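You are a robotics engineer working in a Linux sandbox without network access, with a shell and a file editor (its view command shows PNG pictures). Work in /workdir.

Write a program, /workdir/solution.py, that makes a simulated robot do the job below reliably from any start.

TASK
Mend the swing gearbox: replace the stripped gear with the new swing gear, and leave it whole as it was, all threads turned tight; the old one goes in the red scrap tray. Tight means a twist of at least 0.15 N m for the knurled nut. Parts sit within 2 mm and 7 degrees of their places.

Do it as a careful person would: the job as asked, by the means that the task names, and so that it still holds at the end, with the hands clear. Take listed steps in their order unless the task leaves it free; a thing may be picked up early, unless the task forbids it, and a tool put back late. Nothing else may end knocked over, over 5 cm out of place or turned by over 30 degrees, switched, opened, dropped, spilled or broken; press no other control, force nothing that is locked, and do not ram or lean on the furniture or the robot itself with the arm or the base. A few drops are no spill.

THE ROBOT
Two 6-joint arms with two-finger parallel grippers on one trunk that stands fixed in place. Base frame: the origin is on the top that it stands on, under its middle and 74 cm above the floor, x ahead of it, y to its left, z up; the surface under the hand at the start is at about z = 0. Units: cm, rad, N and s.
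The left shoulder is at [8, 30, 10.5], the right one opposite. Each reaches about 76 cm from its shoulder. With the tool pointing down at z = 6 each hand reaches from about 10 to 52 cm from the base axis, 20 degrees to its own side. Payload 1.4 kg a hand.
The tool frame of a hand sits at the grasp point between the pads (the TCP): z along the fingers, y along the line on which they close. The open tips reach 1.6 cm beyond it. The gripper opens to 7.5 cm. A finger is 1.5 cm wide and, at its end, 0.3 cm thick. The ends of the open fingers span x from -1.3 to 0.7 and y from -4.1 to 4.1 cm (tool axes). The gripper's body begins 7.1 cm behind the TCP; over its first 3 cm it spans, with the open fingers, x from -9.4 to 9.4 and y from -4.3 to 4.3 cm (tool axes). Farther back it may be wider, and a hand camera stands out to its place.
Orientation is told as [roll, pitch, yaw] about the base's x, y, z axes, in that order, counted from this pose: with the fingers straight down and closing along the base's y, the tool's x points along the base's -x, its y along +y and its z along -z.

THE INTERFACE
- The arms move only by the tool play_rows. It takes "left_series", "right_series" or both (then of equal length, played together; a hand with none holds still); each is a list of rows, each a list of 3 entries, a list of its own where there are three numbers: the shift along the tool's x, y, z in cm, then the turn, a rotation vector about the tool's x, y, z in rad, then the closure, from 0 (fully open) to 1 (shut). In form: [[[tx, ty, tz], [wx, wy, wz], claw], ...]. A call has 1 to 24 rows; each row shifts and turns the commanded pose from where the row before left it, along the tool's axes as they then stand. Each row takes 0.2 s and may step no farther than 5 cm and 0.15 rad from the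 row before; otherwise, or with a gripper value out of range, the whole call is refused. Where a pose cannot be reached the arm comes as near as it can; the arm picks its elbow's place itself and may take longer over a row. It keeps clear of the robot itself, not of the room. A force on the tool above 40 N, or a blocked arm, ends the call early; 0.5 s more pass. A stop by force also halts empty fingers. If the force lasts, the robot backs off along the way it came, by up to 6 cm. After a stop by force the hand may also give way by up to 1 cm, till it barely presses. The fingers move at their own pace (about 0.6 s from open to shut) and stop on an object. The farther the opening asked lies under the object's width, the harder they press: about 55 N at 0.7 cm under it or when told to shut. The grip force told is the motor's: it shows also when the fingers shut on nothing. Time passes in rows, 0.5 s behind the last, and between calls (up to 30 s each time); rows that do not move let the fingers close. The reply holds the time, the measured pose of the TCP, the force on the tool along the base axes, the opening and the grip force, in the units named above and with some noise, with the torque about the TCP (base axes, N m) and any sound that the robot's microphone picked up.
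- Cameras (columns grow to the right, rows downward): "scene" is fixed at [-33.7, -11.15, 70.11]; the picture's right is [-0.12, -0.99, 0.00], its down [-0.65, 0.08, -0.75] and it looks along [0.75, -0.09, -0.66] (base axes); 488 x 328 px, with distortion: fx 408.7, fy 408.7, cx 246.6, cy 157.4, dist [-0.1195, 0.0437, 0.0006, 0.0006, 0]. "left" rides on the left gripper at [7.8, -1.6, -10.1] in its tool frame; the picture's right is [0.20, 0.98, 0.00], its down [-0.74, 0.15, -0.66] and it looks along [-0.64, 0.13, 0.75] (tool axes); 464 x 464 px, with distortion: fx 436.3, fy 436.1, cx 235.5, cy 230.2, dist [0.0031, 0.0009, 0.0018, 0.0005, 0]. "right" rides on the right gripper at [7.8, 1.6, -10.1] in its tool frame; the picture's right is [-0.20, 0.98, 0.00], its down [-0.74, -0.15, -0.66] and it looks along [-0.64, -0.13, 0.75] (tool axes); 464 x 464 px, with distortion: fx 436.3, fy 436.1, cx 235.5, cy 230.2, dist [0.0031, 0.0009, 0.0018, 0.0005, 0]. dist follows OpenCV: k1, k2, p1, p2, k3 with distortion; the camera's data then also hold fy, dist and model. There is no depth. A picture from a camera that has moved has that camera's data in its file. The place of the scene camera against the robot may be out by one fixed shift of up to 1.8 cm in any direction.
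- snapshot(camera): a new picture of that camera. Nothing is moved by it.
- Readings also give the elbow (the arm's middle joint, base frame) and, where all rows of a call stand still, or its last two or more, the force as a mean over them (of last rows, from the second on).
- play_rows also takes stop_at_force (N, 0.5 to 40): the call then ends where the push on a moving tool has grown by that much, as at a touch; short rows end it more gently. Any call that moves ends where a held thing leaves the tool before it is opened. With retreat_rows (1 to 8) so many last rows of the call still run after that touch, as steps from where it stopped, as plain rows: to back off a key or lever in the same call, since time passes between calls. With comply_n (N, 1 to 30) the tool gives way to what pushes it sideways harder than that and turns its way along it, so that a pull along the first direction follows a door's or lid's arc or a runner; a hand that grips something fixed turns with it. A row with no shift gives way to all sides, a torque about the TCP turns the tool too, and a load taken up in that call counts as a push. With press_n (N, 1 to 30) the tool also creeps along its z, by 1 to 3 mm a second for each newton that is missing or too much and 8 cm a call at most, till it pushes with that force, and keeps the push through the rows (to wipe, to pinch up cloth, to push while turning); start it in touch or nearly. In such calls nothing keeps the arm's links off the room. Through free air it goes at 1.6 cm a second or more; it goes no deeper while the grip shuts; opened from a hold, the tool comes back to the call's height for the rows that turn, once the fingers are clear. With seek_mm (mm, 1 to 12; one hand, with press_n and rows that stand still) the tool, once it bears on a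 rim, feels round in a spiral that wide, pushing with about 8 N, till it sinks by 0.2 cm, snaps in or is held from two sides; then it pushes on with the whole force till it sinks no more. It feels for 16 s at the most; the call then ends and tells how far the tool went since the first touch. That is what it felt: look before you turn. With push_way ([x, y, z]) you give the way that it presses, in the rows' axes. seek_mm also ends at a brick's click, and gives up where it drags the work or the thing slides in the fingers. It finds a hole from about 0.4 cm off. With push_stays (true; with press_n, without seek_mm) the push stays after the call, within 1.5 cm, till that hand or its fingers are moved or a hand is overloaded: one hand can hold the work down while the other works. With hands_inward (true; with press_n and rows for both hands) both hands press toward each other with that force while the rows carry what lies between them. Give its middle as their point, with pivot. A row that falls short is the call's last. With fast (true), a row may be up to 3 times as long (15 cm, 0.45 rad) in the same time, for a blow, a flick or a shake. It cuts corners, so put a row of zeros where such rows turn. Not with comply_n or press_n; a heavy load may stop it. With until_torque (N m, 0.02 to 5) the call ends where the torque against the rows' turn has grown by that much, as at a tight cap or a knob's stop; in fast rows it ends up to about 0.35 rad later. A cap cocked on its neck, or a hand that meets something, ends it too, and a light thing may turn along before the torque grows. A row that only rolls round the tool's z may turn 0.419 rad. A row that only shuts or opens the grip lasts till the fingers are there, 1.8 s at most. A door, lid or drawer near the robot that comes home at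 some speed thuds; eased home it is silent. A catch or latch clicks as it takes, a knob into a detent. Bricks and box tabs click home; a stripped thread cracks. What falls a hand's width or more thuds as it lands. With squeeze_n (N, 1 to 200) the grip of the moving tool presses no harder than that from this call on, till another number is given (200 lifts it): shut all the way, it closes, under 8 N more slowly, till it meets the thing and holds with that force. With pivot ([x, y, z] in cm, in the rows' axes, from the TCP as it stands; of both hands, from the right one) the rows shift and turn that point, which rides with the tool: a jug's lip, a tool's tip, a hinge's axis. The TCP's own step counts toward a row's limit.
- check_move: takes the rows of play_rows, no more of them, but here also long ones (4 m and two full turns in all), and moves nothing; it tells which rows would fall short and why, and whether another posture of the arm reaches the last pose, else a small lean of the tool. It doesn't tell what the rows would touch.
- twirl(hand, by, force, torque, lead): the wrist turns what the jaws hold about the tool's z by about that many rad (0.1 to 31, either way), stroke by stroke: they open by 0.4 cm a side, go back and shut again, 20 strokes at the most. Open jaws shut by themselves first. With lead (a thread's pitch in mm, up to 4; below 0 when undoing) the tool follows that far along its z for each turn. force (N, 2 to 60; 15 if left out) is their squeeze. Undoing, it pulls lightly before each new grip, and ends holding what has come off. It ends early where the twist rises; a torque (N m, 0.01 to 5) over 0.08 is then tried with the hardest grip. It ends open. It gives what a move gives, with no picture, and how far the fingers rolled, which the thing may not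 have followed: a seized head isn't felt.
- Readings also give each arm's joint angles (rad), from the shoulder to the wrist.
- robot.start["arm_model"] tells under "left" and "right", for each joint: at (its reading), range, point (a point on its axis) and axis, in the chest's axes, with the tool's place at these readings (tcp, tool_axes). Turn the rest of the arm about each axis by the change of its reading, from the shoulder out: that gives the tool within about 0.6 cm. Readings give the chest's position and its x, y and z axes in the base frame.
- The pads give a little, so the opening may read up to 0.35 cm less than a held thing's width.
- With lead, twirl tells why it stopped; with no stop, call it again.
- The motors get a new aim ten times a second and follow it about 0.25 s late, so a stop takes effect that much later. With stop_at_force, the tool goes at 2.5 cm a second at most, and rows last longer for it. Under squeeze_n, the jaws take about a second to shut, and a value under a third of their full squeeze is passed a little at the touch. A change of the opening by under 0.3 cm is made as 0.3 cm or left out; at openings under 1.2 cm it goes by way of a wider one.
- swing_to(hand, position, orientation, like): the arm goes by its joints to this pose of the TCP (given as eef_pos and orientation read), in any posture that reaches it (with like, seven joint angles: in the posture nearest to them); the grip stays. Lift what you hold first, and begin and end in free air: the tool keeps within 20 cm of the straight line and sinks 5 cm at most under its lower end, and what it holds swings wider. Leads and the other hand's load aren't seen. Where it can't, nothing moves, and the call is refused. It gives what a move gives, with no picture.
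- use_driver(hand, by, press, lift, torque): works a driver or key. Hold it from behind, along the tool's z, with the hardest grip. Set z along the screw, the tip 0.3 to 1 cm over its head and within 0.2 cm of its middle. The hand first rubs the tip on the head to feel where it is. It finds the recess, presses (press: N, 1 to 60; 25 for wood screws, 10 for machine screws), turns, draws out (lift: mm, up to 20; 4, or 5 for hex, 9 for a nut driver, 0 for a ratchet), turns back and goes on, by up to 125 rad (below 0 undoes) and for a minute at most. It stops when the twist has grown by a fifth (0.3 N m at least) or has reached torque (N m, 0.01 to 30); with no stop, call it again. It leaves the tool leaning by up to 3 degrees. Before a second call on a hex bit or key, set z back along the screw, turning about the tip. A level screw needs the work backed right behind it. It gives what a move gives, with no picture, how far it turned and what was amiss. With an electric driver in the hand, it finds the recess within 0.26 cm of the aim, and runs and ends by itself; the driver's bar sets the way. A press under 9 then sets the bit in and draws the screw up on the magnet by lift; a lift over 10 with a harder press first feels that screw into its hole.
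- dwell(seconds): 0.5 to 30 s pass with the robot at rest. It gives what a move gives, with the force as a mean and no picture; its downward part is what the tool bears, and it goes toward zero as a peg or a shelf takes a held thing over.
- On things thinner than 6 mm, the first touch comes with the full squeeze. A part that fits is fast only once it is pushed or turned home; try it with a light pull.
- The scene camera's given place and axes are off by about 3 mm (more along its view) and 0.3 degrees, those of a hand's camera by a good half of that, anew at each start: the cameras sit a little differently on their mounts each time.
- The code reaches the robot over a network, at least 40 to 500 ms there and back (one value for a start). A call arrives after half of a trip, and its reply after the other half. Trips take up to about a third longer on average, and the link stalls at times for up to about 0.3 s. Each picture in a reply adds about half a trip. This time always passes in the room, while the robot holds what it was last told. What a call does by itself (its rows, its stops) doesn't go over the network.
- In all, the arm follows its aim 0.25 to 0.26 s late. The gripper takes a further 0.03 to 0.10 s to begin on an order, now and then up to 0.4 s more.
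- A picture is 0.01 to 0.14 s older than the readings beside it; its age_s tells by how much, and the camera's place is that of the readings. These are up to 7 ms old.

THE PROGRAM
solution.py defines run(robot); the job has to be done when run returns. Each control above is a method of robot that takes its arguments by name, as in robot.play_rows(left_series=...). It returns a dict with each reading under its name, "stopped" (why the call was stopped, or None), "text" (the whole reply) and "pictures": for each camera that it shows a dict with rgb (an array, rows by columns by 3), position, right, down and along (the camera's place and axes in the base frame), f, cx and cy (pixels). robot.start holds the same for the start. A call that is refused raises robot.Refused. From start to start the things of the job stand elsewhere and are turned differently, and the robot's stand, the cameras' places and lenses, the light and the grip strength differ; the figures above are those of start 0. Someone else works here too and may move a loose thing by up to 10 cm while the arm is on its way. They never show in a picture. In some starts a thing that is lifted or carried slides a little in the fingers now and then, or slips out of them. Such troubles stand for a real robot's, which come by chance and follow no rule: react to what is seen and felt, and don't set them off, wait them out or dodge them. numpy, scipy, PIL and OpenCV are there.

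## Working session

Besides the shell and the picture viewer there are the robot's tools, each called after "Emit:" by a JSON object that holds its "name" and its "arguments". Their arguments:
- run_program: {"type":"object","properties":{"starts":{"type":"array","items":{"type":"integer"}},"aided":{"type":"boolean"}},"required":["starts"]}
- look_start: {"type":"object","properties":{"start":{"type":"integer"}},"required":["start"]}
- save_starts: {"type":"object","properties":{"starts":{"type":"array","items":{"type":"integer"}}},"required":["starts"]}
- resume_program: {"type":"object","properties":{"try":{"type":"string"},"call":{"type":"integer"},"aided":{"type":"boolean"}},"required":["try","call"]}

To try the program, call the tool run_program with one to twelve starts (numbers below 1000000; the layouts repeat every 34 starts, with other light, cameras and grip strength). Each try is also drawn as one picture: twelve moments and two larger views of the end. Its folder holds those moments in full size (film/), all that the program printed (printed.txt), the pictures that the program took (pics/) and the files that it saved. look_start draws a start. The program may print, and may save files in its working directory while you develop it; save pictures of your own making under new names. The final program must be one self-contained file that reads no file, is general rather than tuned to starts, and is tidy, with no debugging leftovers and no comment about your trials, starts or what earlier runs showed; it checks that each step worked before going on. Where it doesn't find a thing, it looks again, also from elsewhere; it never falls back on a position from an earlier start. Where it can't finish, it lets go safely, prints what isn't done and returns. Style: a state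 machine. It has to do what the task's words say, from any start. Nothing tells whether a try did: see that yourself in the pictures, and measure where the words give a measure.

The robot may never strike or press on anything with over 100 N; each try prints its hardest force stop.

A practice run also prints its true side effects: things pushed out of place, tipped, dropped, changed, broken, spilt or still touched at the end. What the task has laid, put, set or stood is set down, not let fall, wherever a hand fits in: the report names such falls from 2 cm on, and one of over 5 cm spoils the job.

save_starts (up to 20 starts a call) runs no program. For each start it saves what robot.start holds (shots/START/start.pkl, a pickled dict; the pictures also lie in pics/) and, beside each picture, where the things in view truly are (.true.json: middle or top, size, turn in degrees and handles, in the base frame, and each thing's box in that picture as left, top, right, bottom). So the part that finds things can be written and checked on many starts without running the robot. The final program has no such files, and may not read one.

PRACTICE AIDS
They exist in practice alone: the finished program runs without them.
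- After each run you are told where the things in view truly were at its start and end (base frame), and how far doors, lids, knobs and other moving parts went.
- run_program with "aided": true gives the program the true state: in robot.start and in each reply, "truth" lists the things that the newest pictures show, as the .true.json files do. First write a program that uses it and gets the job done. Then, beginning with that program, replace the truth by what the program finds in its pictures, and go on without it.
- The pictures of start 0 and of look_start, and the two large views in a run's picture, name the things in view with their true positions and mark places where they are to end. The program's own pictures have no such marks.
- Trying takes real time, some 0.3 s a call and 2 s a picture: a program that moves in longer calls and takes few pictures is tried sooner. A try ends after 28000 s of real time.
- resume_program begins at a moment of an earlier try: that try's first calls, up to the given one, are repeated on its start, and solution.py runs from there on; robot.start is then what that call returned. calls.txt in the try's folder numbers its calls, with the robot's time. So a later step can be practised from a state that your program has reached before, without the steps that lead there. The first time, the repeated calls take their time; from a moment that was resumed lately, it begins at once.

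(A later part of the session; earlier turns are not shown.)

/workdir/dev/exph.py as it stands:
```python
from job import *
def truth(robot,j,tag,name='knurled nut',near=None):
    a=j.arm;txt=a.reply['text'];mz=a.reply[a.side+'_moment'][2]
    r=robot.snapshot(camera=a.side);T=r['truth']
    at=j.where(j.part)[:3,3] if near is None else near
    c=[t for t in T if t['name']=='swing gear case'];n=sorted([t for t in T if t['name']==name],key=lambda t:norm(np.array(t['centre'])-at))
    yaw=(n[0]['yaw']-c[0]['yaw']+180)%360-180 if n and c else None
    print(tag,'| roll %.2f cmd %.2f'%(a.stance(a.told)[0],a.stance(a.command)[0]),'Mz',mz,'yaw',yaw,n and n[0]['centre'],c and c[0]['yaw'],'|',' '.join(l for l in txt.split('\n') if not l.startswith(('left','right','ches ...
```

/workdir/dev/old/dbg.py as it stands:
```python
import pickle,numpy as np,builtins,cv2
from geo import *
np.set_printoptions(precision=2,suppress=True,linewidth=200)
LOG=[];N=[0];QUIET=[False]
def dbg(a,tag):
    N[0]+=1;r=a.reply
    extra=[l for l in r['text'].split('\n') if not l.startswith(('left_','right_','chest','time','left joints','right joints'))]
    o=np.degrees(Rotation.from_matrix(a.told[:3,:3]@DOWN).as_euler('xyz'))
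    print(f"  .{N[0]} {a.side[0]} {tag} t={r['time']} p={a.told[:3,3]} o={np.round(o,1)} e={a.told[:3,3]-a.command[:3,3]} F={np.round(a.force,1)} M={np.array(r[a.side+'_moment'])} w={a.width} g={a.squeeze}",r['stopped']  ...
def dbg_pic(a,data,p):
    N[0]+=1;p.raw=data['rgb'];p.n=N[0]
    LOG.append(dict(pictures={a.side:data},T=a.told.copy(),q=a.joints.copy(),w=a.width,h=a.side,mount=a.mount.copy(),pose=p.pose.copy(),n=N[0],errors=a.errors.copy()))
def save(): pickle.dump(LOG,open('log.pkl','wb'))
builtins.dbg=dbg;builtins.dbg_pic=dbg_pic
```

```bash
cd /workdir && ls && wc -l dev/*.py && cat solution.py
```

```text
dev
mont.py
pics
runs
shots
solution.py
start0
tmp
   328 dev/arm.py
   274 dev/bench.py
    19 dev/build.py
    15 dev/cam.py
    17 dev/data.py
    61 dev/dbg.py
     9 dev/ed.py
    47 dev/exp.py
     8 dev/exph.py
    83 dev/geo.py
    14 dev/hand.py
   445 dev/job.py
    42 dev/kin.py
    38 dev/lib.py
     5 dev/main.py
    93 dev/models.py
    83 dev/parts.py
     7 dev/plot.py
    26 dev/show.py
    11 dev/sum.py
    17 dev/t1.py
    14 dev/t10.py
    27 dev/t11.py
    29 dev/t12.py
    37 dev/t13.py
    12 dev/t14.py
    36 dev/t15.py
    17 dev/t16.py
    24 dev/t17.py
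    14 dev/t18.py
    26 dev/t19.py
    27 dev/t2.py
    17 dev/t20.py
    12 dev/t21.py
     9 dev/t22.py
    13 dev/t23.py
    16 dev/t24.py
    25 dev/t25.py
    16 dev/t26.py
    10 dev/t27.py
    20 dev/t3.py
    35 dev/t4.py
    34 dev/t5.py
    52 dev/t6.py
    32 dev/t7.py
    33 dev/t8.py
    15 dev/t9.py
    56 dev/tool.py
   330 dev/vis.py
  2630 total
import sys;sys.path.insert(0,'/workdir/dev')
import dbg,job
from exph import *
def run(robot):
    j,state=dbg.restore(robot,'031_start104',932)
    a=j.arm;nut=j.part
    try:
        low,high=j.stroke_ends(nut)
        j.regrip(nut,high);truth(robot,j,'start')
        j.squeeze(nut,60);j.roll_to(nut,high-0.7,0.08,PITCH,until_torque=0.3);truth(robot,j,'0.3')
        j.regrip(nut,-1.0)
        for k in range(8):
            j.squeeze(nut,60);j.roll_to(nut,-1.0+0.35*(k+1),0.08,PITCH);truth(robot,j,'undo')
        for tq in (0.08,0.08,0.12,0.16,0.2,0.25,0.3,0.4):
            j.regrip(nut,high);j.squeeze(nut,60)
            r=j.roll_to(nut,low,0.08,PITCH,until_torque=tq);truth(robot,j,f'{tq}')
    finally: dbg.save()
```

```bash
cd /workdir && cat dev/geo.py dev/vis.py
```

```text
"""Mends the swing gearbox.

One arm does the work. It finds the gearbox, its parts and the trays by fitting their edges to the
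hand camera's pictures, and learns its own joints' errors from the gearbox. A state machine then takes
off the nuts, the cover and the worm wheel, scraps the stripped gear, puts the new one in and builds the
gearbox up again. Lengths are in cm, angles in rad.
"""

import re
from dataclasses import dataclass
from itertools import takewhile

import cv2
import numpy as np
from scipy.spatial import ConvexHull
from scipy.spatial.transform import Rotation

# ---------------------------------------------------------------- geometry

DOWN = np.diag([-1.0, 1.0, -1.0])   # the tool's axes with the fingers straight down
UP = np.array([0.0, 0.0, 1.0])


def rot(vector):
    return Rotation.from_rotvec(np.array(vector, float)).as_matrix()


def rotvec(matrix):
    return Rotation.from_matrix(matrix).as_rotvec()


def frame(place=(0, 0, 0), axes=np.eye(3)):
    pose = np.eye(4)
    pose[:3, :3], pose[:3, 3] = axes, place
    return pose


def shift(x=0.0, y=0.0, z=0.0):
    return frame((x, y, z))


def spin(angle):
    return frame(axes=rot((0, 0, angle)))


def nudge(step):
    """The pose change made of a shift step[:3] and a turn step[3:]."""
    return frame(step[:3], rot(step[3:]))


def inv(pose):
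    return frame(-pose[:3, :3].T @ pose[:3, 3], pose[:3, :3].T)


def gap(a, b):
    """Shift and turn from pose a to pose b, in a's axes."""
    change = inv(a) @ b
    return np.r_[change[:3, 3], rotvec(change[:3, :3])]


def apply(pose, points):
    return np.asarray(points, float) @ pose[:3, :3].T + pose[:3, 3]


def norm(vector):
    return float(np.linalg.norm(vector))


def wrap(angle):
    return (angle + np.pi) % (2 * np.pi) - np.pi


def heading(pose):
    return float(np.arctan2(pose[1, 0], pose[0, 0]))


def upright(pose):
    return shift(*pose[:3, 3]) @ spin(heading(pose))


def tilt(pose):
    return float(np.arccos(np.clip(abs(pose[2, 2]), 0, 1)))

from geo import *

# ---------------------------------------------------------------- shapes and pictures

NEAR, FAR = 1, -1
UNSEEN, WOOD, RED, BLUE, OTHER = range(5)


def outline(x, y, z, half_x, half_y, radius, count):
    """Points and tangents, anticlockwise round a level rectangle with round corners."""
    angles = np.concatenate([np.linspace(k, k + 1, 13) for k in range(4)]) * np.pi / 2
    signs = np.repeat([[1, 1], [-1, 1], [-1, -1], [1, -1]], 13, axis=0)
    path = signs * [half_x - radius, half_y - radius] + radius * np.c_[np.cos(angles), np.sin(angles)]
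    path = np.vstack([path, path[:1]]) + [x, y]
    run = np.r_[0, np.cumsum(np.linalg.norm(np.diff(path, axis=0), axis=1))]

    def at(where):
        return np.c_[[np.interp(where % run[-1], run, path[:, k]) for k in (0, 1)]].T

    where = (np.arange(count) + 0.5) / count * run[-1]
    way = at(where + 0.05) - at(where - 0.05)
    way /= np.linalg.norm(way, axis=1)[:, None]
    return np.c_[at(where), np.full(count, z)], np.c_[way, np.zeros(count)]


def hull(points):
    """The planes that bound a convex body."""
    return np.unique(ConvexHull(points).equations.round(5), axis=0)


def hidden(points, eye, bodies, slack):
    """Which points lie behind or inside one of the convex bodies, these shrunk by slack."""
    result = np.zeros(len(points), bool)
    for planes in bodies:
        near = points @ planes[:, :3].T + planes[:, 3] + slack
        far = planes[:, :3] @ eye + planes[:, 3] + slack
        cross = near / np.where(abs(near - far) < 1e-9, 1e-9, near - far)
        enter = np.where(near > 0, np.where(far > 0, 2, cross), 0).max(axis=1)
        leave = np.where((near <= 0) & (far > 0), cross, 1).min(axis=1)
        result |= enter < leave
    return result


def clearance(points, bodies):
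    """How near the points come to the convex bodies; below 0 where one is inside."""
    return min(float((points @ planes[:, :3].T + planes[:, 3]).max(axis=1).min()) for planes in bodies)


def grid(middle, half, step):
    """Level places within a radius of a point."""
    x, y = np.meshgrid(*[np.arange(-half, half + step / 2, step)] * 2)
    return (np.c_[x.ravel(), y.ravel(), np.zeros(x.size)] + middle)[np.hypot(x, y).ravel() <= half]


def scatter(doubt, count):
    """Pose changes within a doubt; the first is none."""
    steps = np.random.default_rng(0).normal(size=(count, 6)) * 0.6 * np.asarray(doubt)
    return steps * (np.arange(count) > 0)[:, None]


class Shape:
    """A thing as its edges and the convex bodies that can hide them.

    An edge's shade is 1 where the thing is lighter than what lies beside it, -1 where it is
    darker and 0 where that depends on the light. A rim's side is NEAR or FAR where only that half
    of it counts which is turned toward, or away from, the eye.
    """

    def __init__(self, *shapes):
        self.edges = [edge for shape in shapes for edge in shape.edges]
        self.flanks = [flank for shape in shapes for flank in shape.flanks]
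        self.bodies = [body for shape in shapes for body in shape.bodies]

    def rim(self, x, y, z, half_x, half_y, radius, count, shade=0, side=0, where=None, pose=np.eye(4)):
        points, ways = outline(x, y, z, half_x, half_y, radius, count)
        keep = where(points) if where else slice(None)
        self.edges.append((apply(pose, points[keep]), ways[keep] @ pose[:3, :3].T, shade, side * pose[:3, 2]))
        return self

    def ring(self, x, y, z, radius, count, shade=0, side=0, where=None, pose=np.eye(4)):
        return self.rim(x, y, z, radius, radius, radius, count, shade, side, where, pose)

    def line(self, start, end, count, shade=0):
        way = np.subtract(end, start)
        points = start + np.outer((np.arange(count) + 0.5) / count, way)
        self.edges.append((points, np.tile(way / norm(way), (count, 1)), shade, np.zeros(3)))
        return self

    def teeth(self, z, count, radius):
        """The top outline of a ring of teeth of module 1 mm: each tooth's flanks and tip."""
        points, ways = [], []
        for middle in (np.arange(count) + 0.37) * 2 * np.pi / count:
            for place, way in (((radius, -0.078, z), (0.94, 0.34, 0)), ((radius + 0.1, 0, z), (0, 1, 0)),
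                               ((radius, 0.078, z), (-0.94, 0.34, 0))):
                points.append(apply(spin(middle), place))
                ways.append(apply(spin(middle), way))
        self.edges.append((np.array(points), np.array(ways), 0, np.zeros(3)))
        return self

    def flank(self, x, y, low, high, radius, count, shade=0, pose=np.eye(4)):
        """The two lines where the sight grazes a cylinder."""
        self.flanks.append((pose @ shift(x, y), low, high, radius, count, shade))
        return self

    def block(self, x, y, low, high, half_x, half_y, radius, pose=np.eye(4)):
        angles = np.concatenate([np.linspace(k, k + 1, 5) for k in range(4)]) * np.pi / 2
        signs = np.repeat([[1, 1], [-1, 1], [-1, -1], [1, -1]], 5, axis=0)
        plan = signs * [half_x - radius, half_y - radius] + radius * np.c_[np.cos(angles), np.sin(angles)]
        corners = [(x + u, y + v, z) for u, v in plan for z in (low, high)]
        self.bodies.append(hull(apply(pose, corners)))
        return self

    def drum(self, x, y, low, high, radius, pose=np.eye(4)):
        return self.block(x, y, low, high, radius, radius, radius, pose)

    def placed(self, pose, edges=True):
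        moved = Shape()
        moved.bodies = [planes @ inv(pose) for planes in self.bodies]
        if edges:
            moved.edges = [(apply(pose, points), ways @ pose[:3, :3].T, shade, pose[:3, :3] @ side)
                           for points, ways, shade, side in self.edges]
            moved.flanks = [(pose @ flank[0],) + flank[1:] for flank in self.flanks]
        return moved

    def seen_from(self, eye):
        """Points, tangents and shades of all edges, and which of them count from this eye."""
        edges = [(points, ways, shade, (np.cross(ways, side) * (eye - points)).sum(axis=1) >= 0)
                 for points, ways, shade, side in self.edges]
        for pose, low, high, radius, count, shade in self.flanks:
            x, y, _ = apply(inv(pose), eye)
            spread = np.arccos(min(1.0, radius / max(np.hypot(x, y), 1e-6)))
            heights = low + (high - low) * (np.arange(count) + 0.5) / count
            for side in (1, -1):
                angle = np.arctan2(y, x) + side * spread
                points = [(radius * np.cos(angle), radius * np.sin(angle), z) for z in heights]
                edges.append((apply(pose, points), np.tile(side * pose[:3, 2], (count, 1)), shade,
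                              np.ones(count, bool)))
        return (np.vstack([e[0] for e in edges]), np.vstack([e[1] for e in edges]),
                np.concatenate([np.full(len(e[0]), e[2]) for e in edges]), np.concatenate([e[3] for e in edges]))


class Picture:
    """One picture with its lens. Points and poses are given in the camera's frame."""

    def __init__(self, data):
        self.rgb = cv2.GaussianBlur(np.asarray(data["rgb"], np.float32)[..., :3], (0, 0), 0.6)
        self.focal = np.array([data["f"], data.get("fy", data["f"])])
        self.centre = np.array([data["cx"], data["cy"]])
        self.lens = np.array(data.get("dist", np.zeros(5)), float)
        axes = np.array([data["right"], data["down"], data["along"]], float).T
        self.told = frame(data["position"], Rotation.from_matrix(axes).as_matrix())
        self.size = np.array(self.rgb.shape[1::-1])
        self.pose = self.told   # where the camera is in the room, as far as known
        self.screens = []       # bodies that stand in the view, such as the fingers

    def pixels(self, points):
        depth = np.maximum(points[..., 2], 0.1)
        x, y = np.clip(points[..., 0] / depth, -1.2, 1.2), np.clip(points[..., 1] / depth, -1.2, 1.2)
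        k1, k2, p1, p2, k3 = self.lens
        rr = x * x + y * y
        grow = 1 + rr * (k1 + rr * (k2 + rr * k3))
        u = x * grow + 2 * p1 * x * y + p2 * (rr + 2 * x * x)
        v = y * grow + p1 * (rr + 2 * y * y) + 2 * p2 * x * y
        return np.stack([u, v], axis=-1) * self.focal + self.centre

    def within(self, pixels, border=0):
        return ((pixels >= border) & (pixels <= self.size - 1 - border)).all(axis=-1)

    def sample(self, pixels, image=None):
        """The image's values at an n by m array of pixel places."""
        grid = pixels.astype(np.float32)
        return cv2.remap(self.rgb if image is None else image, grid[..., 0], grid[..., 1],
                         cv2.INTER_LINEAR, borderMode=cv2.BORDER_REPLICATE)

    def normals(self, points, ways):
        """Pixels of edge points, the edges' normals toward the thing, and how squarely they show."""
        pixels = self.pixels(points)
        along = self.pixels(points + 0.01 * ways) - pixels
        length = np.linalg.norm(along, axis=1) + 1e-9
        inward = np.c_[along[:, 1], -along[:, 0]] / length[:, None]
        return pixels, inward, length * points[:, 2] / (0.01 * self.focal[0])

    def in_view(self, shape, pose, screens=()):
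        """The shape's edge points that show at this pose: points, tangents, shades, and a mask."""
        eye = inv(pose)[:3, 3]
        points, ways, shades, keep = shape.seen_from(eye)
        seen = apply(pose, points)
        pixels, _, square = self.normals(seen, ways @ pose[:3, :3].T)
        keep &= self.within(pixels, 4) & (square > 0.25) & (seen[:, 2] > 2)
        keep &= ~hidden(points, eye, shape.bodies, 0.03)
        keep &= ~hidden(seen, np.zeros(3), self.screens + list(screens), -0.08)
        return points[keep], ways[keep], shades[keep], keep

    def contrast(self, pixels, inward, shades, reach):
        """The edge strength across each edge point, at half pixels from -reach to reach."""
        steps = np.arange(-reach - 1, reach + 1.1, 0.5)
        across = pixels[:, None] + steps[None, :, None] * inward[:, None]
        along = np.c_[-inward[:, 1], inward[:, 0]][:, None]
        profile = sum(self.sample(across + k * along) for k in (-1.2, 0, 1.2)) / 3
        change = profile[:, 4:] - profile[:, :-4]
        strength = np.sqrt((change ** 2).mean(axis=2))
        return strength * (change.sum(axis=2) * shades[:, None] >= 0), steps[2:-2]

    def offsets(self, pixels, inward, shades, reach):
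        """How far the nearest clear edge lies inward of each point, and how clear it is (0 to 1)."""
        strength, steps = self.contrast(pixels, inward, shades, reach)
        before, here, after = strength[:, :-2], strength[:, 1:-1], strength[:, 2:]
        merit = ((here >= before) & (here > after)) * here / (here + 14)
        best = (merit * np.exp(-0.7 * (steps[1:-1] / reach) ** 2)).argmax(axis=1)
        pick = np.arange(len(best)), best
        bend = np.minimum(before[pick] - 2 * here[pick] + after[pick], -1e-6)
        fine = np.clip(0.5 * (before[pick] - after[pick]) / bend, -0.5, 0.5)
        return steps[1:-1][best] + 0.5 * fine, np.clip((merit[pick] - 0.15) / 0.45, 0, 1)

    def fit(self, shape, pose, expected, doubt, reaches=(9, 6, 4, 3, 2, 2), screens=()):
        """Moves the pose till the shape's edges lie on the picture's.

        doubt says how far it may stray from the expected pose: cm along, then rad about, that
        pose's own axes. Returns the pose and the share of its edges that were found (0 to 1).
        """
        pull = 1 / np.asarray(doubt, float)
        share = 0.0
        for reach in reaches:
            points, ways, shades, _ = self.in_view(shape, pose, screens)
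            if len(points) < 12:
                return pose, 0.0
            pixels, inward, _ = self.normals(apply(pose, points), ways @ pose[:3, :3].T)
            offset, clear = self.offsets(pixels, inward, shades, reach)
            slopes = np.stack([((self.pixels(apply(pose @ nudge(1e-4 * axis), points)) - pixels)
                                * inward).sum(axis=1) / 1e-4 for axis in np.eye(6)], axis=1)
            stray, step = gap(expected, pose), np.zeros(6)
            for scale in np.geomspace(reach, max(0.5, reach / 6), 6):
                weight = 0.3 * clear / (1 + ((offset - slopes @ step) / scale) ** 2) ** 2
                step = np.linalg.solve(slopes.T @ (slopes * weight[:, None]) + np.diag(pull ** 2),
                                       slopes.T @ (weight * offset) - pull ** 2 * stray)
            pose = pose @ nudge(step)
            share = float(np.mean(clear * np.exp(-0.5 * (offset - slopes @ step) ** 2)))
        return pose, share

    def fit_near(self, shape, expected, doubt, tries, reaches):
        """The best of several fits, begun at and around the expected pose."""
        fits = (self.fit(shape, expected @ nudge(step), expected, doubt, reaches) for step in scatter(doubt, tries))
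        return max(fits, key=lambda result: result[1])

    def shows(self, points, screens=()):
        """Which points of the room lie in the picture and behind no screen."""
        seen = apply(inv(self.pose), points)
        shown = self.within(self.pixels(seen), 2) & (seen[:, 2] > 2)
        shown[shown] = ~hidden(seen[shown], np.zeros(3), self.screens + list(screens), -0.3)
        return shown

    def colours(self, points, screens=()):
        """What is seen at points of the room: UNSEEN, WOOD, RED, BLUE or OTHER."""
        rgb = self.sample(self.pixels(apply(inv(self.pose), points))[:, None])[:, 0]
        red, green, blue = (rgb / (rgb.sum(axis=1, keepdims=True) + 1)).T
        tests = [~self.shows(points, screens), red - green > 0.23, blue - red > 0.16,
                 (red - blue > 0.06) & (green - blue > 0.025) & (red - green < 0.17)]
        return np.select(tests, [UNSEEN, RED, BLUE, WOOD], OTHER)

    def edge_field(self, blur):
        """The way of the picture's edges at one scale, as cosine and sine of twice their normal's angle."""
        soft = cv2.GaussianBlur(np.sqrt(self.rgb), (0, 0), blur) * blur
        down, right = np.gradient(soft, axis=(0, 1))
        field = np.dstack([(right ** 2 - down ** 2).sum(axis=2), (2 * right * down).sum(axis=2)])
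        field /= (right ** 2 + down ** 2).sum(axis=2)[..., None] + 0.15
        u, v = np.meshgrid(*[np.arange(4, size, 8) for size in self.size])
        rays = np.c_[(np.c_[u.ravel(), v.ravel()] - self.centre) / self.focal, np.ones(u.size)]
        free = ~hidden(40 * rays, np.zeros(3), self.screens, -0.3).reshape(u.shape)
        return field * cv2.resize(free.astype(np.float32), tuple(self.size))[..., None]

    def scan(self, shape, places, turns, step, count=6):
        """The likeliest poses in the room for a shape that is at one of the places, in one of the turns."""
        middle, camera = places.mean(axis=0), inv(self.pose)
        field = self.edge_field(max(1.0, 0.5 * step * self.focal[0] / norm(middle - self.pose[:3, 3])))
        merits = []
        for turn in turns:
            eye = apply(inv(shift(*middle) @ turn), self.pose[:3, 3])
            points, ways, _, keep = shape.seen_from(eye)
            keep = np.flatnonzero(keep & ~hidden(points, eye, shape.bodies, 0.03))
            keep = keep[::len(keep) // 70 + 1]
            seen = apply(camera, places)[:, None] + apply(turn, points[keep]) @ camera[:3, :3].T
            pixels = self.pixels(seen.astype(np.float32))
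            ahead = self.pixels((seen + 0.1 * ways[keep] @ (camera @ turn)[:3, :3].T).astype(np.float32))
            x, y = np.moveaxis(ahead - pixels, 2, 0)
            edge = self.sample(pixels, field)
            agree = (edge[..., 0] * (y * y - x * x) - edge[..., 1] * 2 * x * y) / (x * x + y * y + 1e-9)
            merits.append((agree * self.within(pixels)).mean(axis=1))
        merits, found = np.array(merits), []
        for _ in range(count):
            turn, place = np.unravel_index(merits.argmax(), merits.shape)
            found.append(shift(*places[place]) @ turns[turn])
            alike = [norm(gap(turns[turn], other)[3:]) < 0.4 for other in turns]
            merits[np.ix_(alike, np.linalg.norm(places - places[place], axis=1) < 3 * step)] = -1
        return found


class Plan:
    """The table as seen from above, in cells of 1 cm."""

    X, Y = np.meshgrid(np.arange(-10.0, 85), np.arange(-75.0, 76), indexing="ij")
    CELLS = np.c_[X.ravel(), Y.ravel(), np.zeros(X.size)]

    def __init__(self):
        self.colours = np.full(self.X.shape, UNSEEN)
        self.bare = np.zeros(self.X.shape)   # how far the bare wood reaches round each cell

    def draw(self, picture, height=0.0, screens=()):
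        seen = picture.colours(self.CELLS + height * UP, screens).reshape(self.X.shape)
        self.colours = np.where(seen == UNSEEN, self.colours, seen)
        self.bare = self.distances([UNSEEN, RED, BLUE, OTHER], 3)
        return self

    def tray(self, colour):
        """The middle of the patch most like a tray of that colour, and how like one it is (up to 1)."""
        radius = np.hypot(*np.mgrid[-13:14, -13:14])
        inside, beside = np.clip(8 - radius, 0, 4), 1.0 * ((radius > 11) & (radius < 13))
        match, wood = 1.0 * (self.colours == colour), 1.0 * (self.colours == WOOD)
        merit = (cv2.filter2D(match - wood, -1, inside / inside.sum())
                 * np.clip(3 * cv2.filter2D(wood - 3 * match, -1, beside / beside.sum()), 0, 1))
        return self.CELLS[merit.argmax()], float(merit.max())

    def distances(self, colours, least):
        """Each cell's distance from the nearest patch of these colours that is at least so wide."""
        patches = cv2.morphologyEx(np.isin(self.colours, colours).astype(np.uint8), cv2.MORPH_OPEN,
                                   np.ones((least, least), np.uint8))
        return cv2.distanceTransform(1 - patches, cv2.DIST_L2, 5)

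    def at(self, values, places):
        return values[tuple(np.clip(np.round(places[..., k] - self.CELLS[0, k]).astype(int), 0, values.shape[k] - 1)
                            for k in (0, 1))]
```

```bash
cd /workdir && cat dev/models.py dev/arm.py
```

```text
from vis import *

# ---------------------------------------------------------------- the things' shapes
# A part's frame has its origin under its middle, z up. The gearbox's lies on the table under
# the cover's middle, with x along the line of the studs and y toward the motor.

FINGER = np.array([(-5.18, 0.18, -4), (-3.53, 0.1, -2), (-2.6, 0.03, -1), (-1.72, -0.03, 0), (-1.01, -0.03, 0.8),
                   (-0.39, -0.03, 1.45), (0.57, 0, 1.53), (0.74, 0.19, 1.4), (0.71, 0.33, 0.9), (0.72, 0.48, 0),
                   (0.67, 0.68, -1), (0.74, 0.97, -2), (0.72, 1.43, -3), (0.74, 1.81, -4)])


def finger_edges(width):
    shape = Shape()
    for side in (1, -1):
        corners = ((FINGER + [0, width / 2, 0]) * [1, side, 1])[::-side]
        for start, end in zip(corners, corners[1:]):
            shape.line(start, end, 6, -1)
    return shape.block(-1.5, 0, -9, -7, 3.5, 6, 0.1)


def hand_points(width):
    """Points on the fingers and round the gripper's body, in the tool's frame."""
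    finger = np.vstack([FINGER, (FINGER[1:] + FINGER[:-1]) / 2]) + [0, width / 2, 0]
    body = [(x, y, z) for x in np.linspace(-9.4, 9.4, 11) for y in (-4.3, -2, 0, 2, 4.3)
            for z in (-4.0 if x < -5 else -7.1, -8, -12)]
    return np.vstack([finger, finger * [1, -1, 1], body])


def finger_bodies(width):
    """The fingers and the gripper's body in the tool's frame. A cut is z, x from, x to, thickness."""
    cuts = [(1.55, -0.4, 0.72, 0.2), (-1.8, -3.4, 0.75, 0.9), (-7.5, -8.0, 0.75, 3.2)]
    bodies = [hull([(x, side * (width / 2 + y), z) for z, low, high, thick in pair for x in (low, high)
                    for y in (0, thick)]) for side in (1, -1) for pair in (cuts[:2], cuts[1:])]
    return bodies + Shape().block(-1.5, 0, -9, -7, 3.7, 6, 0.1).bodies


def stand_shape():
    """The base plate and the motor."""
    shape = Shape().rim(0, 2.8, 0.87, 8.5, 7.5, 0.1, 130, -1, FAR).rim(0, 2.8, 0.39, 8.5, 7.5, 0.1, 130, -1, NEAR)
    axis = shift(-3.6, 0, 4.3) @ frame(axes=rot((-np.pi / 2, 0, 0)))
    return shape.block(0, 2.8, 0, 0.87, 8.5, 7.5, 0.1).drum(0, 0, 3.7, 8.6, 3.3, axis).drum(0, 0, 2, 4, 0.8, axis)


def slot_shape():
    """The motor's cooling slots."""
    shape = Shape()
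    for number in range(-4, 5):
        place = shift(-3.6, 0, 4.31) @ frame(axes=rot((0, number * np.pi / 12, 0))) @ shift(z=3.32)
        corners = apply(place, [(0.15, 4.8, 0), (0.15, 7.2, 0), (-0.15, 7.2, 0), (-0.15, 4.8, 0)])
        for k in range(4):
            shape.line(corners[k], corners[(k + 1) % 4], (4, 1)[k % 2], -1)
    return shape


def case_shape():
    return Shape().block(0, 0, 0, 5.4, 4.6, 2.8, 0.9).block(0, 0, 0, 5.4, 6.4, 0.8, 0.8)


def open_case_shape():
    shape = Shape().rim(0, 0, 5.4, 4.61, 2.81, 0.91, 110, where=lambda points: abs(points[:, 1]) > 1)
    shape.rim(0, 0, 5.4, 6.43, 0.81, 0.81, 90, where=lambda points: abs(points[:, 0]) > 4.8)
    shape.rim(0, 0, 5.4, 4.3, 2.5, 0.6, 110, -1)
    for side in (1, -1):
        shape.block(side * 4.45, 0, 0, 5.4, 0.15, 2.3, 0.01).block(0, side * 2.65, 0, 5.4, 4, 0.15, 0.01)
        shape.block(side * 5.5, 0, 0, 5.4, 0.9, 0.8, 0.7).drum(side * 5.6, 0, 5.4, 7.2, 0.25)
    return shape


def cover_shape():
    def beside_ears(points):
        return abs(points[:, 1]) > 1

    shape = Shape().rim(0, 0, 0.92, 4.61, 2.81, 0.92, 120, 0, FAR, beside_ears)
    shape.rim(0, 0, 0.04, 4.61, 2.81, 0.92, 120, 0, NEAR, beside_ears)
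    shape.rim(0, 0, 0.92, 6.43, 0.81, 0.81, 100, 0, FAR, lambda points: abs(points[:, 0]) > 4.8)
    shape.ring(-1.4, 0, 1.31, 0.73, 24, -1).ring(-1.4, 0, 1.31, 1.04, 24).rim(1.65, 0, 2.13, 1.47, 0.18, 0.02, 16)
    shape.block(0, 0, 0, 0.9, 4.6, 2.8, 0.9).block(0, 0, 0, 0.9, 6.4, 0.8, 0.8)
    return shape.block(1.65, 0, 0, 2.05, 1.4, 0.2, 0.01).drum(-1.4, 0, 0, 1.2, 1.0)


def nut_shape():
    shape = Shape().ring(0, 0, 1.4, 1.12, 44).ring(0, 0, 1.4, 0.29, 10).ring(0, 0, 0.53, 1.13, 18, 0, NEAR)
    return shape.drum(0, 0, 0.55, 1.38, 1.1)


def gear_shape():
    shape = Shape().ring(0, 0, 2.2, 0.7, 24).ring(0, 0, 2.2, 0.325, 12, -1).flank(0, 0, 0.7, 2.1, 0.7, 5)
    return shape.drum(0, 0, 0, 2.15, 0.7).drum(0, 0, 0, 0.55, 2.05)


def wheel_shape():
    shape = Shape().ring(0, 0, 4.98, 0.66, 20, 0, FAR).ring(0, 0, 5.2, 0.45, 12).flank(0, 0, 1.7, 4.9, 0.66, 12)
    return shape.ring(0, 0, 1.6, 0.66, 12, 0, NEAR).drum(0, 0, 0, 4.9, 0.64).drum(0, 0, 0.8, 1.55, 1.55)
from models import *

# ---------------------------------------------------------------- the arms

JOINTS = [0, 1, 3, 4, 5, 6]   # the third of the seven joints that are told does not move
FULL_OPEN = 7.5
NEAREST = 13.0                # how near its own foot a hand may travel
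SPARE = 0.06                  # rad that a planned pose leaves to the joints' ends


class Trouble(Exception):
    """A step has not worked."""


class Chain:
    """An arm's kinematics, from the model that comes with the start."""

    def __init__(self, start, side):
        model = start["arm_model"][side]
        chest = frame(start["chest position"], np.array(start["chest axes"]).T)
        self.home = np.array(model["at"])[JOINTS]
        self.limits = np.array(model["range"])[JOINTS]
        self.points = apply(chest, np.array(model["point"])[JOINTS])
        self.axes = np.array(model["axis"])[JOINTS] @ chest[:3, :3].T
        self.axes /= np.linalg.norm(self.axes, axis=1)[:, None]
        self.tool = chest @ frame(model["tcp"], Rotation.from_matrix(np.array(model["tool_axes"]).T).as_matrix())
        self.foot = self.points[0, :2]

    def links(self, angles):
        """The tool's pose, and a point on each joint's axis and that axis."""
        pose, points, axes = np.eye(4), [], []
        turns = Rotation.from_rotvec(self.axes * (angles - self.home)[:, None]).as_matrix()
        for point, axis, turn in zip(self.points, self.axes, turns):
            points.append(apply(pose, point))
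            axes.append(pose[:3, :3] @ axis)
            pose = pose @ frame(point - turn @ point, turn)
        return pose @ self.tool, np.array(points), np.array(axes)

    def pose(self, angles):
        return self.links(angles)[0]

    def bearing(self, place):
        return float(np.arctan2(place[1] - self.foot[1], place[0] - self.foot[0]))

    def range(self, place):
        return norm(place[:2] - self.foot)

    def angles(self, pose):
        """The joint angles for a pose, whatever their ranges; None where it is too far."""
        guess, bearing = self.home.copy(), self.bearing(pose[:3, 3])
        guess[0] = bearing * self.axes[0, 2]
        guess[5] = wrap(heading(pose @ frame(axes=DOWN)) - bearing) * self.axes[5, 2]
        for _ in range(30):
            now, points, axes = self.links(guess)
            miss = np.r_[pose[:3, 3] - now[:3, 3], 20 * rotvec(pose[:3, :3] @ now[:3, :3].T)]
            if abs(miss).max() < 1e-3:
                return guess
            slopes = np.vstack([np.cross(axes, now[:3, 3] - points).T, 20 * axes.T])
            step = slopes.T @ np.linalg.solve(slopes @ slopes.T + 0.3 * np.eye(6), miss)
            guess = guess + step * min(1.0, 0.5 / abs(step).max())
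        return None


class Arm:
    """One arm. Its poses are true ones: the readings plus their errors, as far as these are learnt."""

    def __init__(self, robot, side, start):
        self.robot, self.side = robot, side
        self.chain = Chain(start, side)
        # The six joints' errors, the height's error, and the gearbox's x, y and turn.
        self.errors = np.zeros(10)
        self.spread = np.diag(np.square([0.02, 0.02, 0.02, 0.04, 0.04, 0.06, 0.4, 0, 0, 0]))
        self.read(start)
        self.command = self.told
        self.claw = 0.0
        picture = Picture(start["pictures"][side])
        self.mount = self.told_mount = inv(self.told) @ picture.told
        self.mount_share = 0.0
        self.learn_mount(picture)

    def read(self, reply):
        self.reply = reply
        axes = Rotation.from_euler("xyz", reply[self.side + "_orientation"]).as_matrix() @ DOWN
        self.told = frame(reply[self.side + "_eef_pos"], axes)
        self.width = reply[self.side + "_grip_width"]

    # What is learnt

    def learn_mount(self, picture):
        """Finds how the camera sits on the hand from where it shows the open fingers."""
        expected = inv(self.told_mount)
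        tool, share = picture.fit(finger_edges(self.width), expected, expected, [0.15] * 3 + [0.0025] * 3,
                                  (14, 10, 8, 6, 4, 3, 2))
        if share > max(self.mount_share, 0.4):
            self.mount, self.mount_share = inv(tool), share

    def learn_errors(self, seen, moved):
        """A Kalman step on a sighting of the gearbox, which stands level on the table."""
        angles = self.chain.angles(self.told)

        def miss(errors):
            sighting = shift(z=errors[6]) @ self.chain.pose(angles + errors[:6]) @ self.mount @ seen
            return gap(shift(*errors[7:9]) @ spin(errors[9]), sighting)

        if moved:
            sighting = self.pose @ self.mount @ seen
            self.errors[7:] = *sighting[:2, 3], heading(sighting)
            self.spread[7:] = self.spread[:, 7:] = 0
            self.spread[7:, 7:] = np.diag([9.0, 9.0, 0.1])
        self.spread += np.diag(np.square([0.0005] * 6 + [0.02] * 3 + [0.001]))
        before, noise = self.errors.copy(), np.diag(np.square([0.08] * 3 + [0.005] * 3))
        for _ in range(3):
            now = miss(self.errors)
            slopes = np.array([miss(self.errors + 1e-5 * axis) - now for axis in np.eye(10)]).T / 1e-5
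            gain = self.spread @ slopes.T @ np.linalg.inv(slopes @ self.spread @ slopes.T + noise)
            self.errors = before - gain @ (now + slopes @ (before - self.errors))
        self.spread -= gain @ slopes @ self.spread

    def true(self, told):
        angles = self.chain.angles(told)
        return told if angles is None else shift(z=self.errors[6]) @ self.chain.pose(angles + self.errors[:6])

    def angles(self, pose):
        angles = self.chain.angles(shift(z=-self.errors[6]) @ pose)
        return None if angles is None else angles - self.errors[:6]

    def asked(self, pose):
        """The command for a true pose."""
        angles = self.angles(pose)
        return pose if angles is None else self.chain.pose(angles)

    @property
    def pose(self):
        return self.true(self.told)

    @property
    def slack(self):
        """A distance between the hand and its command that friction alone does not account for."""
        return 0.32 + 0.0075 * self.chain.range(self.told[:3, 3])

    # Planning

    def reaches(self, pose, rise=0.0):
        """Whether the arm reaches the pose, and also that much above it."""
        angles, (low, high) = self.angles(pose), self.chain.limits.T
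        if angles is None or (angles < low + SPARE).any() or (angles > high - SPARE).any():
            return False
        return not rise or self.reaches(shift(z=rise) @ pose)

    def facing(self, place, roll=0.0, lean=0.0, sway=0.0):
        """A tool pose: rolled against its bearing, the fingers leaning away from the arm's foot and to the side."""
        axes = rot((sway, -lean, 0)) @ rot((0, 0, roll)) @ DOWN
        return shift(*place) @ spin(self.chain.bearing(place)) @ frame(axes=axes)

    def stance(self, pose):
        """The roll, lean and sway of a tool pose."""
        axes = rot((0, 0, -self.chain.bearing(pose[:3, 3]))) @ pose[:3, :3] @ DOWN
        swing = np.cross(UP, axes[:, 2]) / np.sinc(tilt(pose) / np.pi)
        return heading(frame(axes=rot(-swing) @ axes)), -swing[1], swing[0]

    def reachable(self, place, roll=0.0, lean=0.0, sway=0.0):
        """The pose at this place that leans no more than the arm needs to get there, or None."""
        poses = (self.facing(place, roll, more, sway) for more in np.arange(lean, 0.9, 0.04))
        return next(filter(self.reaches, poses), None)

    def above(self, pose, height):
        """The pose raised to a height, leaning as far as that takes."""
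        return self.reachable(np.r_[pose[:2, 3], max(height, pose[2, 3])], *self.stance(pose))

    def lookout(self, inward):
        """A pose near the arm's foot that overlooks the table at this angle toward the robot's middle."""
        bearing = -inward if self.side == "left" else inward
        return self.facing(np.r_[self.chain.foot + 14 * np.array([np.cos(bearing), np.sin(bearing)]), 15.5], 0, 0.12)

    def viewpoint(self, target, height, roll=0.0, row=-0.22):
        """A pose at this height from which the camera shows the target clear of the fingers, or None."""
        way = self.chain.bearing(target) + roll
        for back in np.arange(0.0, 22, 1.5):
            place = np.r_[target[:2] - back * np.array([np.cos(way), np.sin(way)]), height]
            pose = self.reachable(place, wrap(way - self.chain.bearing(place)))
            if pose is not None:
                seen = apply(inv(pose @ self.mount), target)
                if seen[1] > row * seen[2] or self.chain.range(place) < NEAREST - 2:
                    return pose
        return None

    def line(self, start, goal, step):
        """Commands along the straight way between two."""
        way = gap(start, goal)
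        count = int(max(1, np.ceil(norm(way[:3]) / step), np.ceil(norm(way[3:]) / 0.14)))
        return [start @ nudge(way * (k + 1) / count) for k in range(count)]

    # Moving

    def play(self, commands, may_stop=False, **options):
        """Plays one row for each command. Returns why it was stopped, if it may stop."""
        for first in range(0, len(commands), 24):
            rows = []
            for command in commands[first:first + 24]:
                step = gap(self.command, command)
                rows.append([step[:3].tolist(), step[3:].tolist(), self.claw])
                self.command = command
            self.read(self.robot.play_rows(**{self.side + "_series": rows}, **options))
            dbg(self, len(rows), options)
            short = re.search(r"out of reach.*?row (\d+)", self.reply["text"])
            stopped = self.reply["stopped"] or (short and "out of reach")
            if stopped:
                self.command = self.told if self.reply["stopped"] else commands[first + int(short[1]) - 1]
                if may_stop:
                    return stopped
                raise Trouble(f"the {self.side} arm was stopped: {stopped}")
        return None

    def sync(self):
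        """Corrects the record of the command: in free air no joint rests farther from it than friction allows."""
        now, asked = self.chain.angles(self.told), self.chain.angles(self.command)
        if now is not None and asked is not None:
            dbg_sync(self, now, asked)
            self.command = self.chain.pose(now + np.clip(asked - now, -0.009, 0.009))

    def escape(self, height):
        """Takes back whatever push is left in the command, and climbs to a height by the readings alone."""
        eased = shift(z=max(0.0, self.command[2, 3] - self.told[2, 3])) @ self.told
        self.play(self.line(self.command, eased, 0.5), may_stop=True)
        for _ in range(12):
            self.command = self.told
            goal = self.above(self.pose, self.pose[2, 3] + 1.2)
            if goal is None or self.move(goal, 0.6, may_stop=True) or self.pose[2, 3] > height:
                break
        self.command = self.told

    def move(self, goal, step=1.5, **options):
        return self.play(self.line(self.command, self.asked(goal), step), **options)

    def rise(self, by, step=1.0):
        """Moves straight up. Returns how far the hand has followed."""
        start = self.told[2, 3]
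        self.move(shift(z=by + start - self.command[2, 3]) @ self.true(self.command), step)
        return self.told[2, 3] - start

    def travel(self, goal, height=0.0):
        """Goes up to a height, across at that height, and down to the goal."""
        if goal is None:
            raise Trouble(f"the {self.side} arm does not reach far enough")
        self.sync()
        start = self.true(self.command)
        ends = [start[:3, 3], goal[:3, 3]]
        corners = [ends[0]] + [np.r_[end[:2], max(end[2], height)] for end in ends] + [ends[1]]
        stances = np.repeat([self.stance(start), self.stance(goal)], 2, axis=0)
        nearest = min(NEAREST, *map(self.chain.range, ends))
        commands = [self.command]
        for leg in range(3):
            way, turn = corners[leg + 1] - corners[leg], stances[leg + 1] - stances[leg]
            count = int(np.ceil(max(norm(way) / 2.4, norm(turn) / 0.12) - 0.1))
            for share in np.arange(1, count + 1) / max(count, 1):
                place = corners[leg] + share * way
                place[:2] += (place[:2] - self.chain.foot) * max(0.0, nearest / self.chain.range(place) - 1)
                pose = self.reachable(place, *(stances[leg] + share * turn))
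                if pose is not None:
                    commands += self.line(commands[-1], self.asked(pose), 3.0)
        self.play(commands[1:] + self.line(commands[-1], self.asked(goal), 3.0))

    def settle(self, goal, within=0.05, tries=6):
        """Goes to a pose in free air and works off what the joints' friction leaves."""
        aim = self.asked(goal)
        for attempt in range(tries):
            miss = gap(self.told, aim)
            if norm(miss[:3]) < within and norm(miss[3:]) < within / 5:
                break
            trim = gap(aim, self.command @ nudge(0.8 * miss)) * (attempt > 0 or norm(miss[:3]) < 0.5)
            trim /= max(1.0, norm(trim[:3]) / self.slack, norm(trim[3:]) / 0.04)
            self.play(self.line(self.command, aim @ nudge(trim), 1.0))
        if norm(gap(self.told, aim)[:3]) > self.slack:
            raise Trouble(f"the {self.side} hand is held up")

    def lower(self, goal, step=0.3):
        """Feels its way straight down to a pose, keeping to that line. True if something bears it."""
        aim, aside = self.asked(goal), np.zeros(2)
        while True:
            height = self.told[2, 3]
            left = height - aim[2, 3]
            if left < 0.05:
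                return False
            line = self.asked(shift(z=left) @ goal)
            trim = np.clip(aside + 0.6 * (line[:2, 3] - self.told[:2, 3]), -0.35, 0.35) - aside
            drop = min(step, left + 0.05)
            aside += trim
            way = self.asked(shift(z=left - drop) @ goal)[:3, 3] - line[:3, 3] + np.r_[trim, 0]
            self.play([shift(*way / 2) @ self.command, shift(*way) @ self.command])
            stalled = height - self.told[2, 3] < 0.3 * drop
            if self.told[2, 3] - self.command[2, 3] > self.slack + (0.0 if stalled else 0.5):
                return True

    def wiggle(self, middle):
        """Circles and rocks a little about a point while the push stays."""
        start, commands = self.command, []
        for k in range(1, 25):
            size, angle = np.sin(k * np.pi / 24), k * np.pi / 4
            swing = size * np.array([0.5 * np.cos(angle), 0.5 * np.sin(angle), -0.2, 0.03 * np.sin(0.6 * angle),
                                     0.03 * np.cos(0.6 * angle), 0.04 * np.sin(1.4 * angle)])
            commands.append(shift(*middle) @ nudge(swing) @ shift(*-middle) @ start)
        self.play(commands)

    def turn(self, axis, angle, step, rise=0.0, **options):
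        """Turns the hand about the upright through a point, anticlockwise seen from above."""
        start, count = self.true(self.command), int(np.ceil(abs(angle) / step))
        poses = [shift(*axis + UP * rise * share) @ spin(angle * share) @ shift(*-axis) @ start
                 for share in np.arange(1, count + 1) / max(count, 1)]
        return self.play([self.asked(pose) for pose in takewhile(self.reaches, poses)], may_stop=True,
                         fast=step > 0.14, **options)

    def open(self, width):
        self.claw = float(np.clip(1 - width / FULL_OPEN, 0, 1))
        self.play([self.command])

    def shut(self, force):
        self.claw = 1.0
        self.play([self.command], squeeze_n=force)

    def look(self):
        data = self.robot.snapshot(camera=self.side)["pictures"][self.side]
        picture = Picture(data)
        if self.width > FULL_OPEN - 0.1 and self.mount_share < 0.8:
            self.learn_mount(picture)
        picture.pose = self.pose @ self.mount
        picture.screens = [planes @ self.mount for planes in finger_bodies(self.width)]
        dbg_pic(self, data, picture)
        return picture
```

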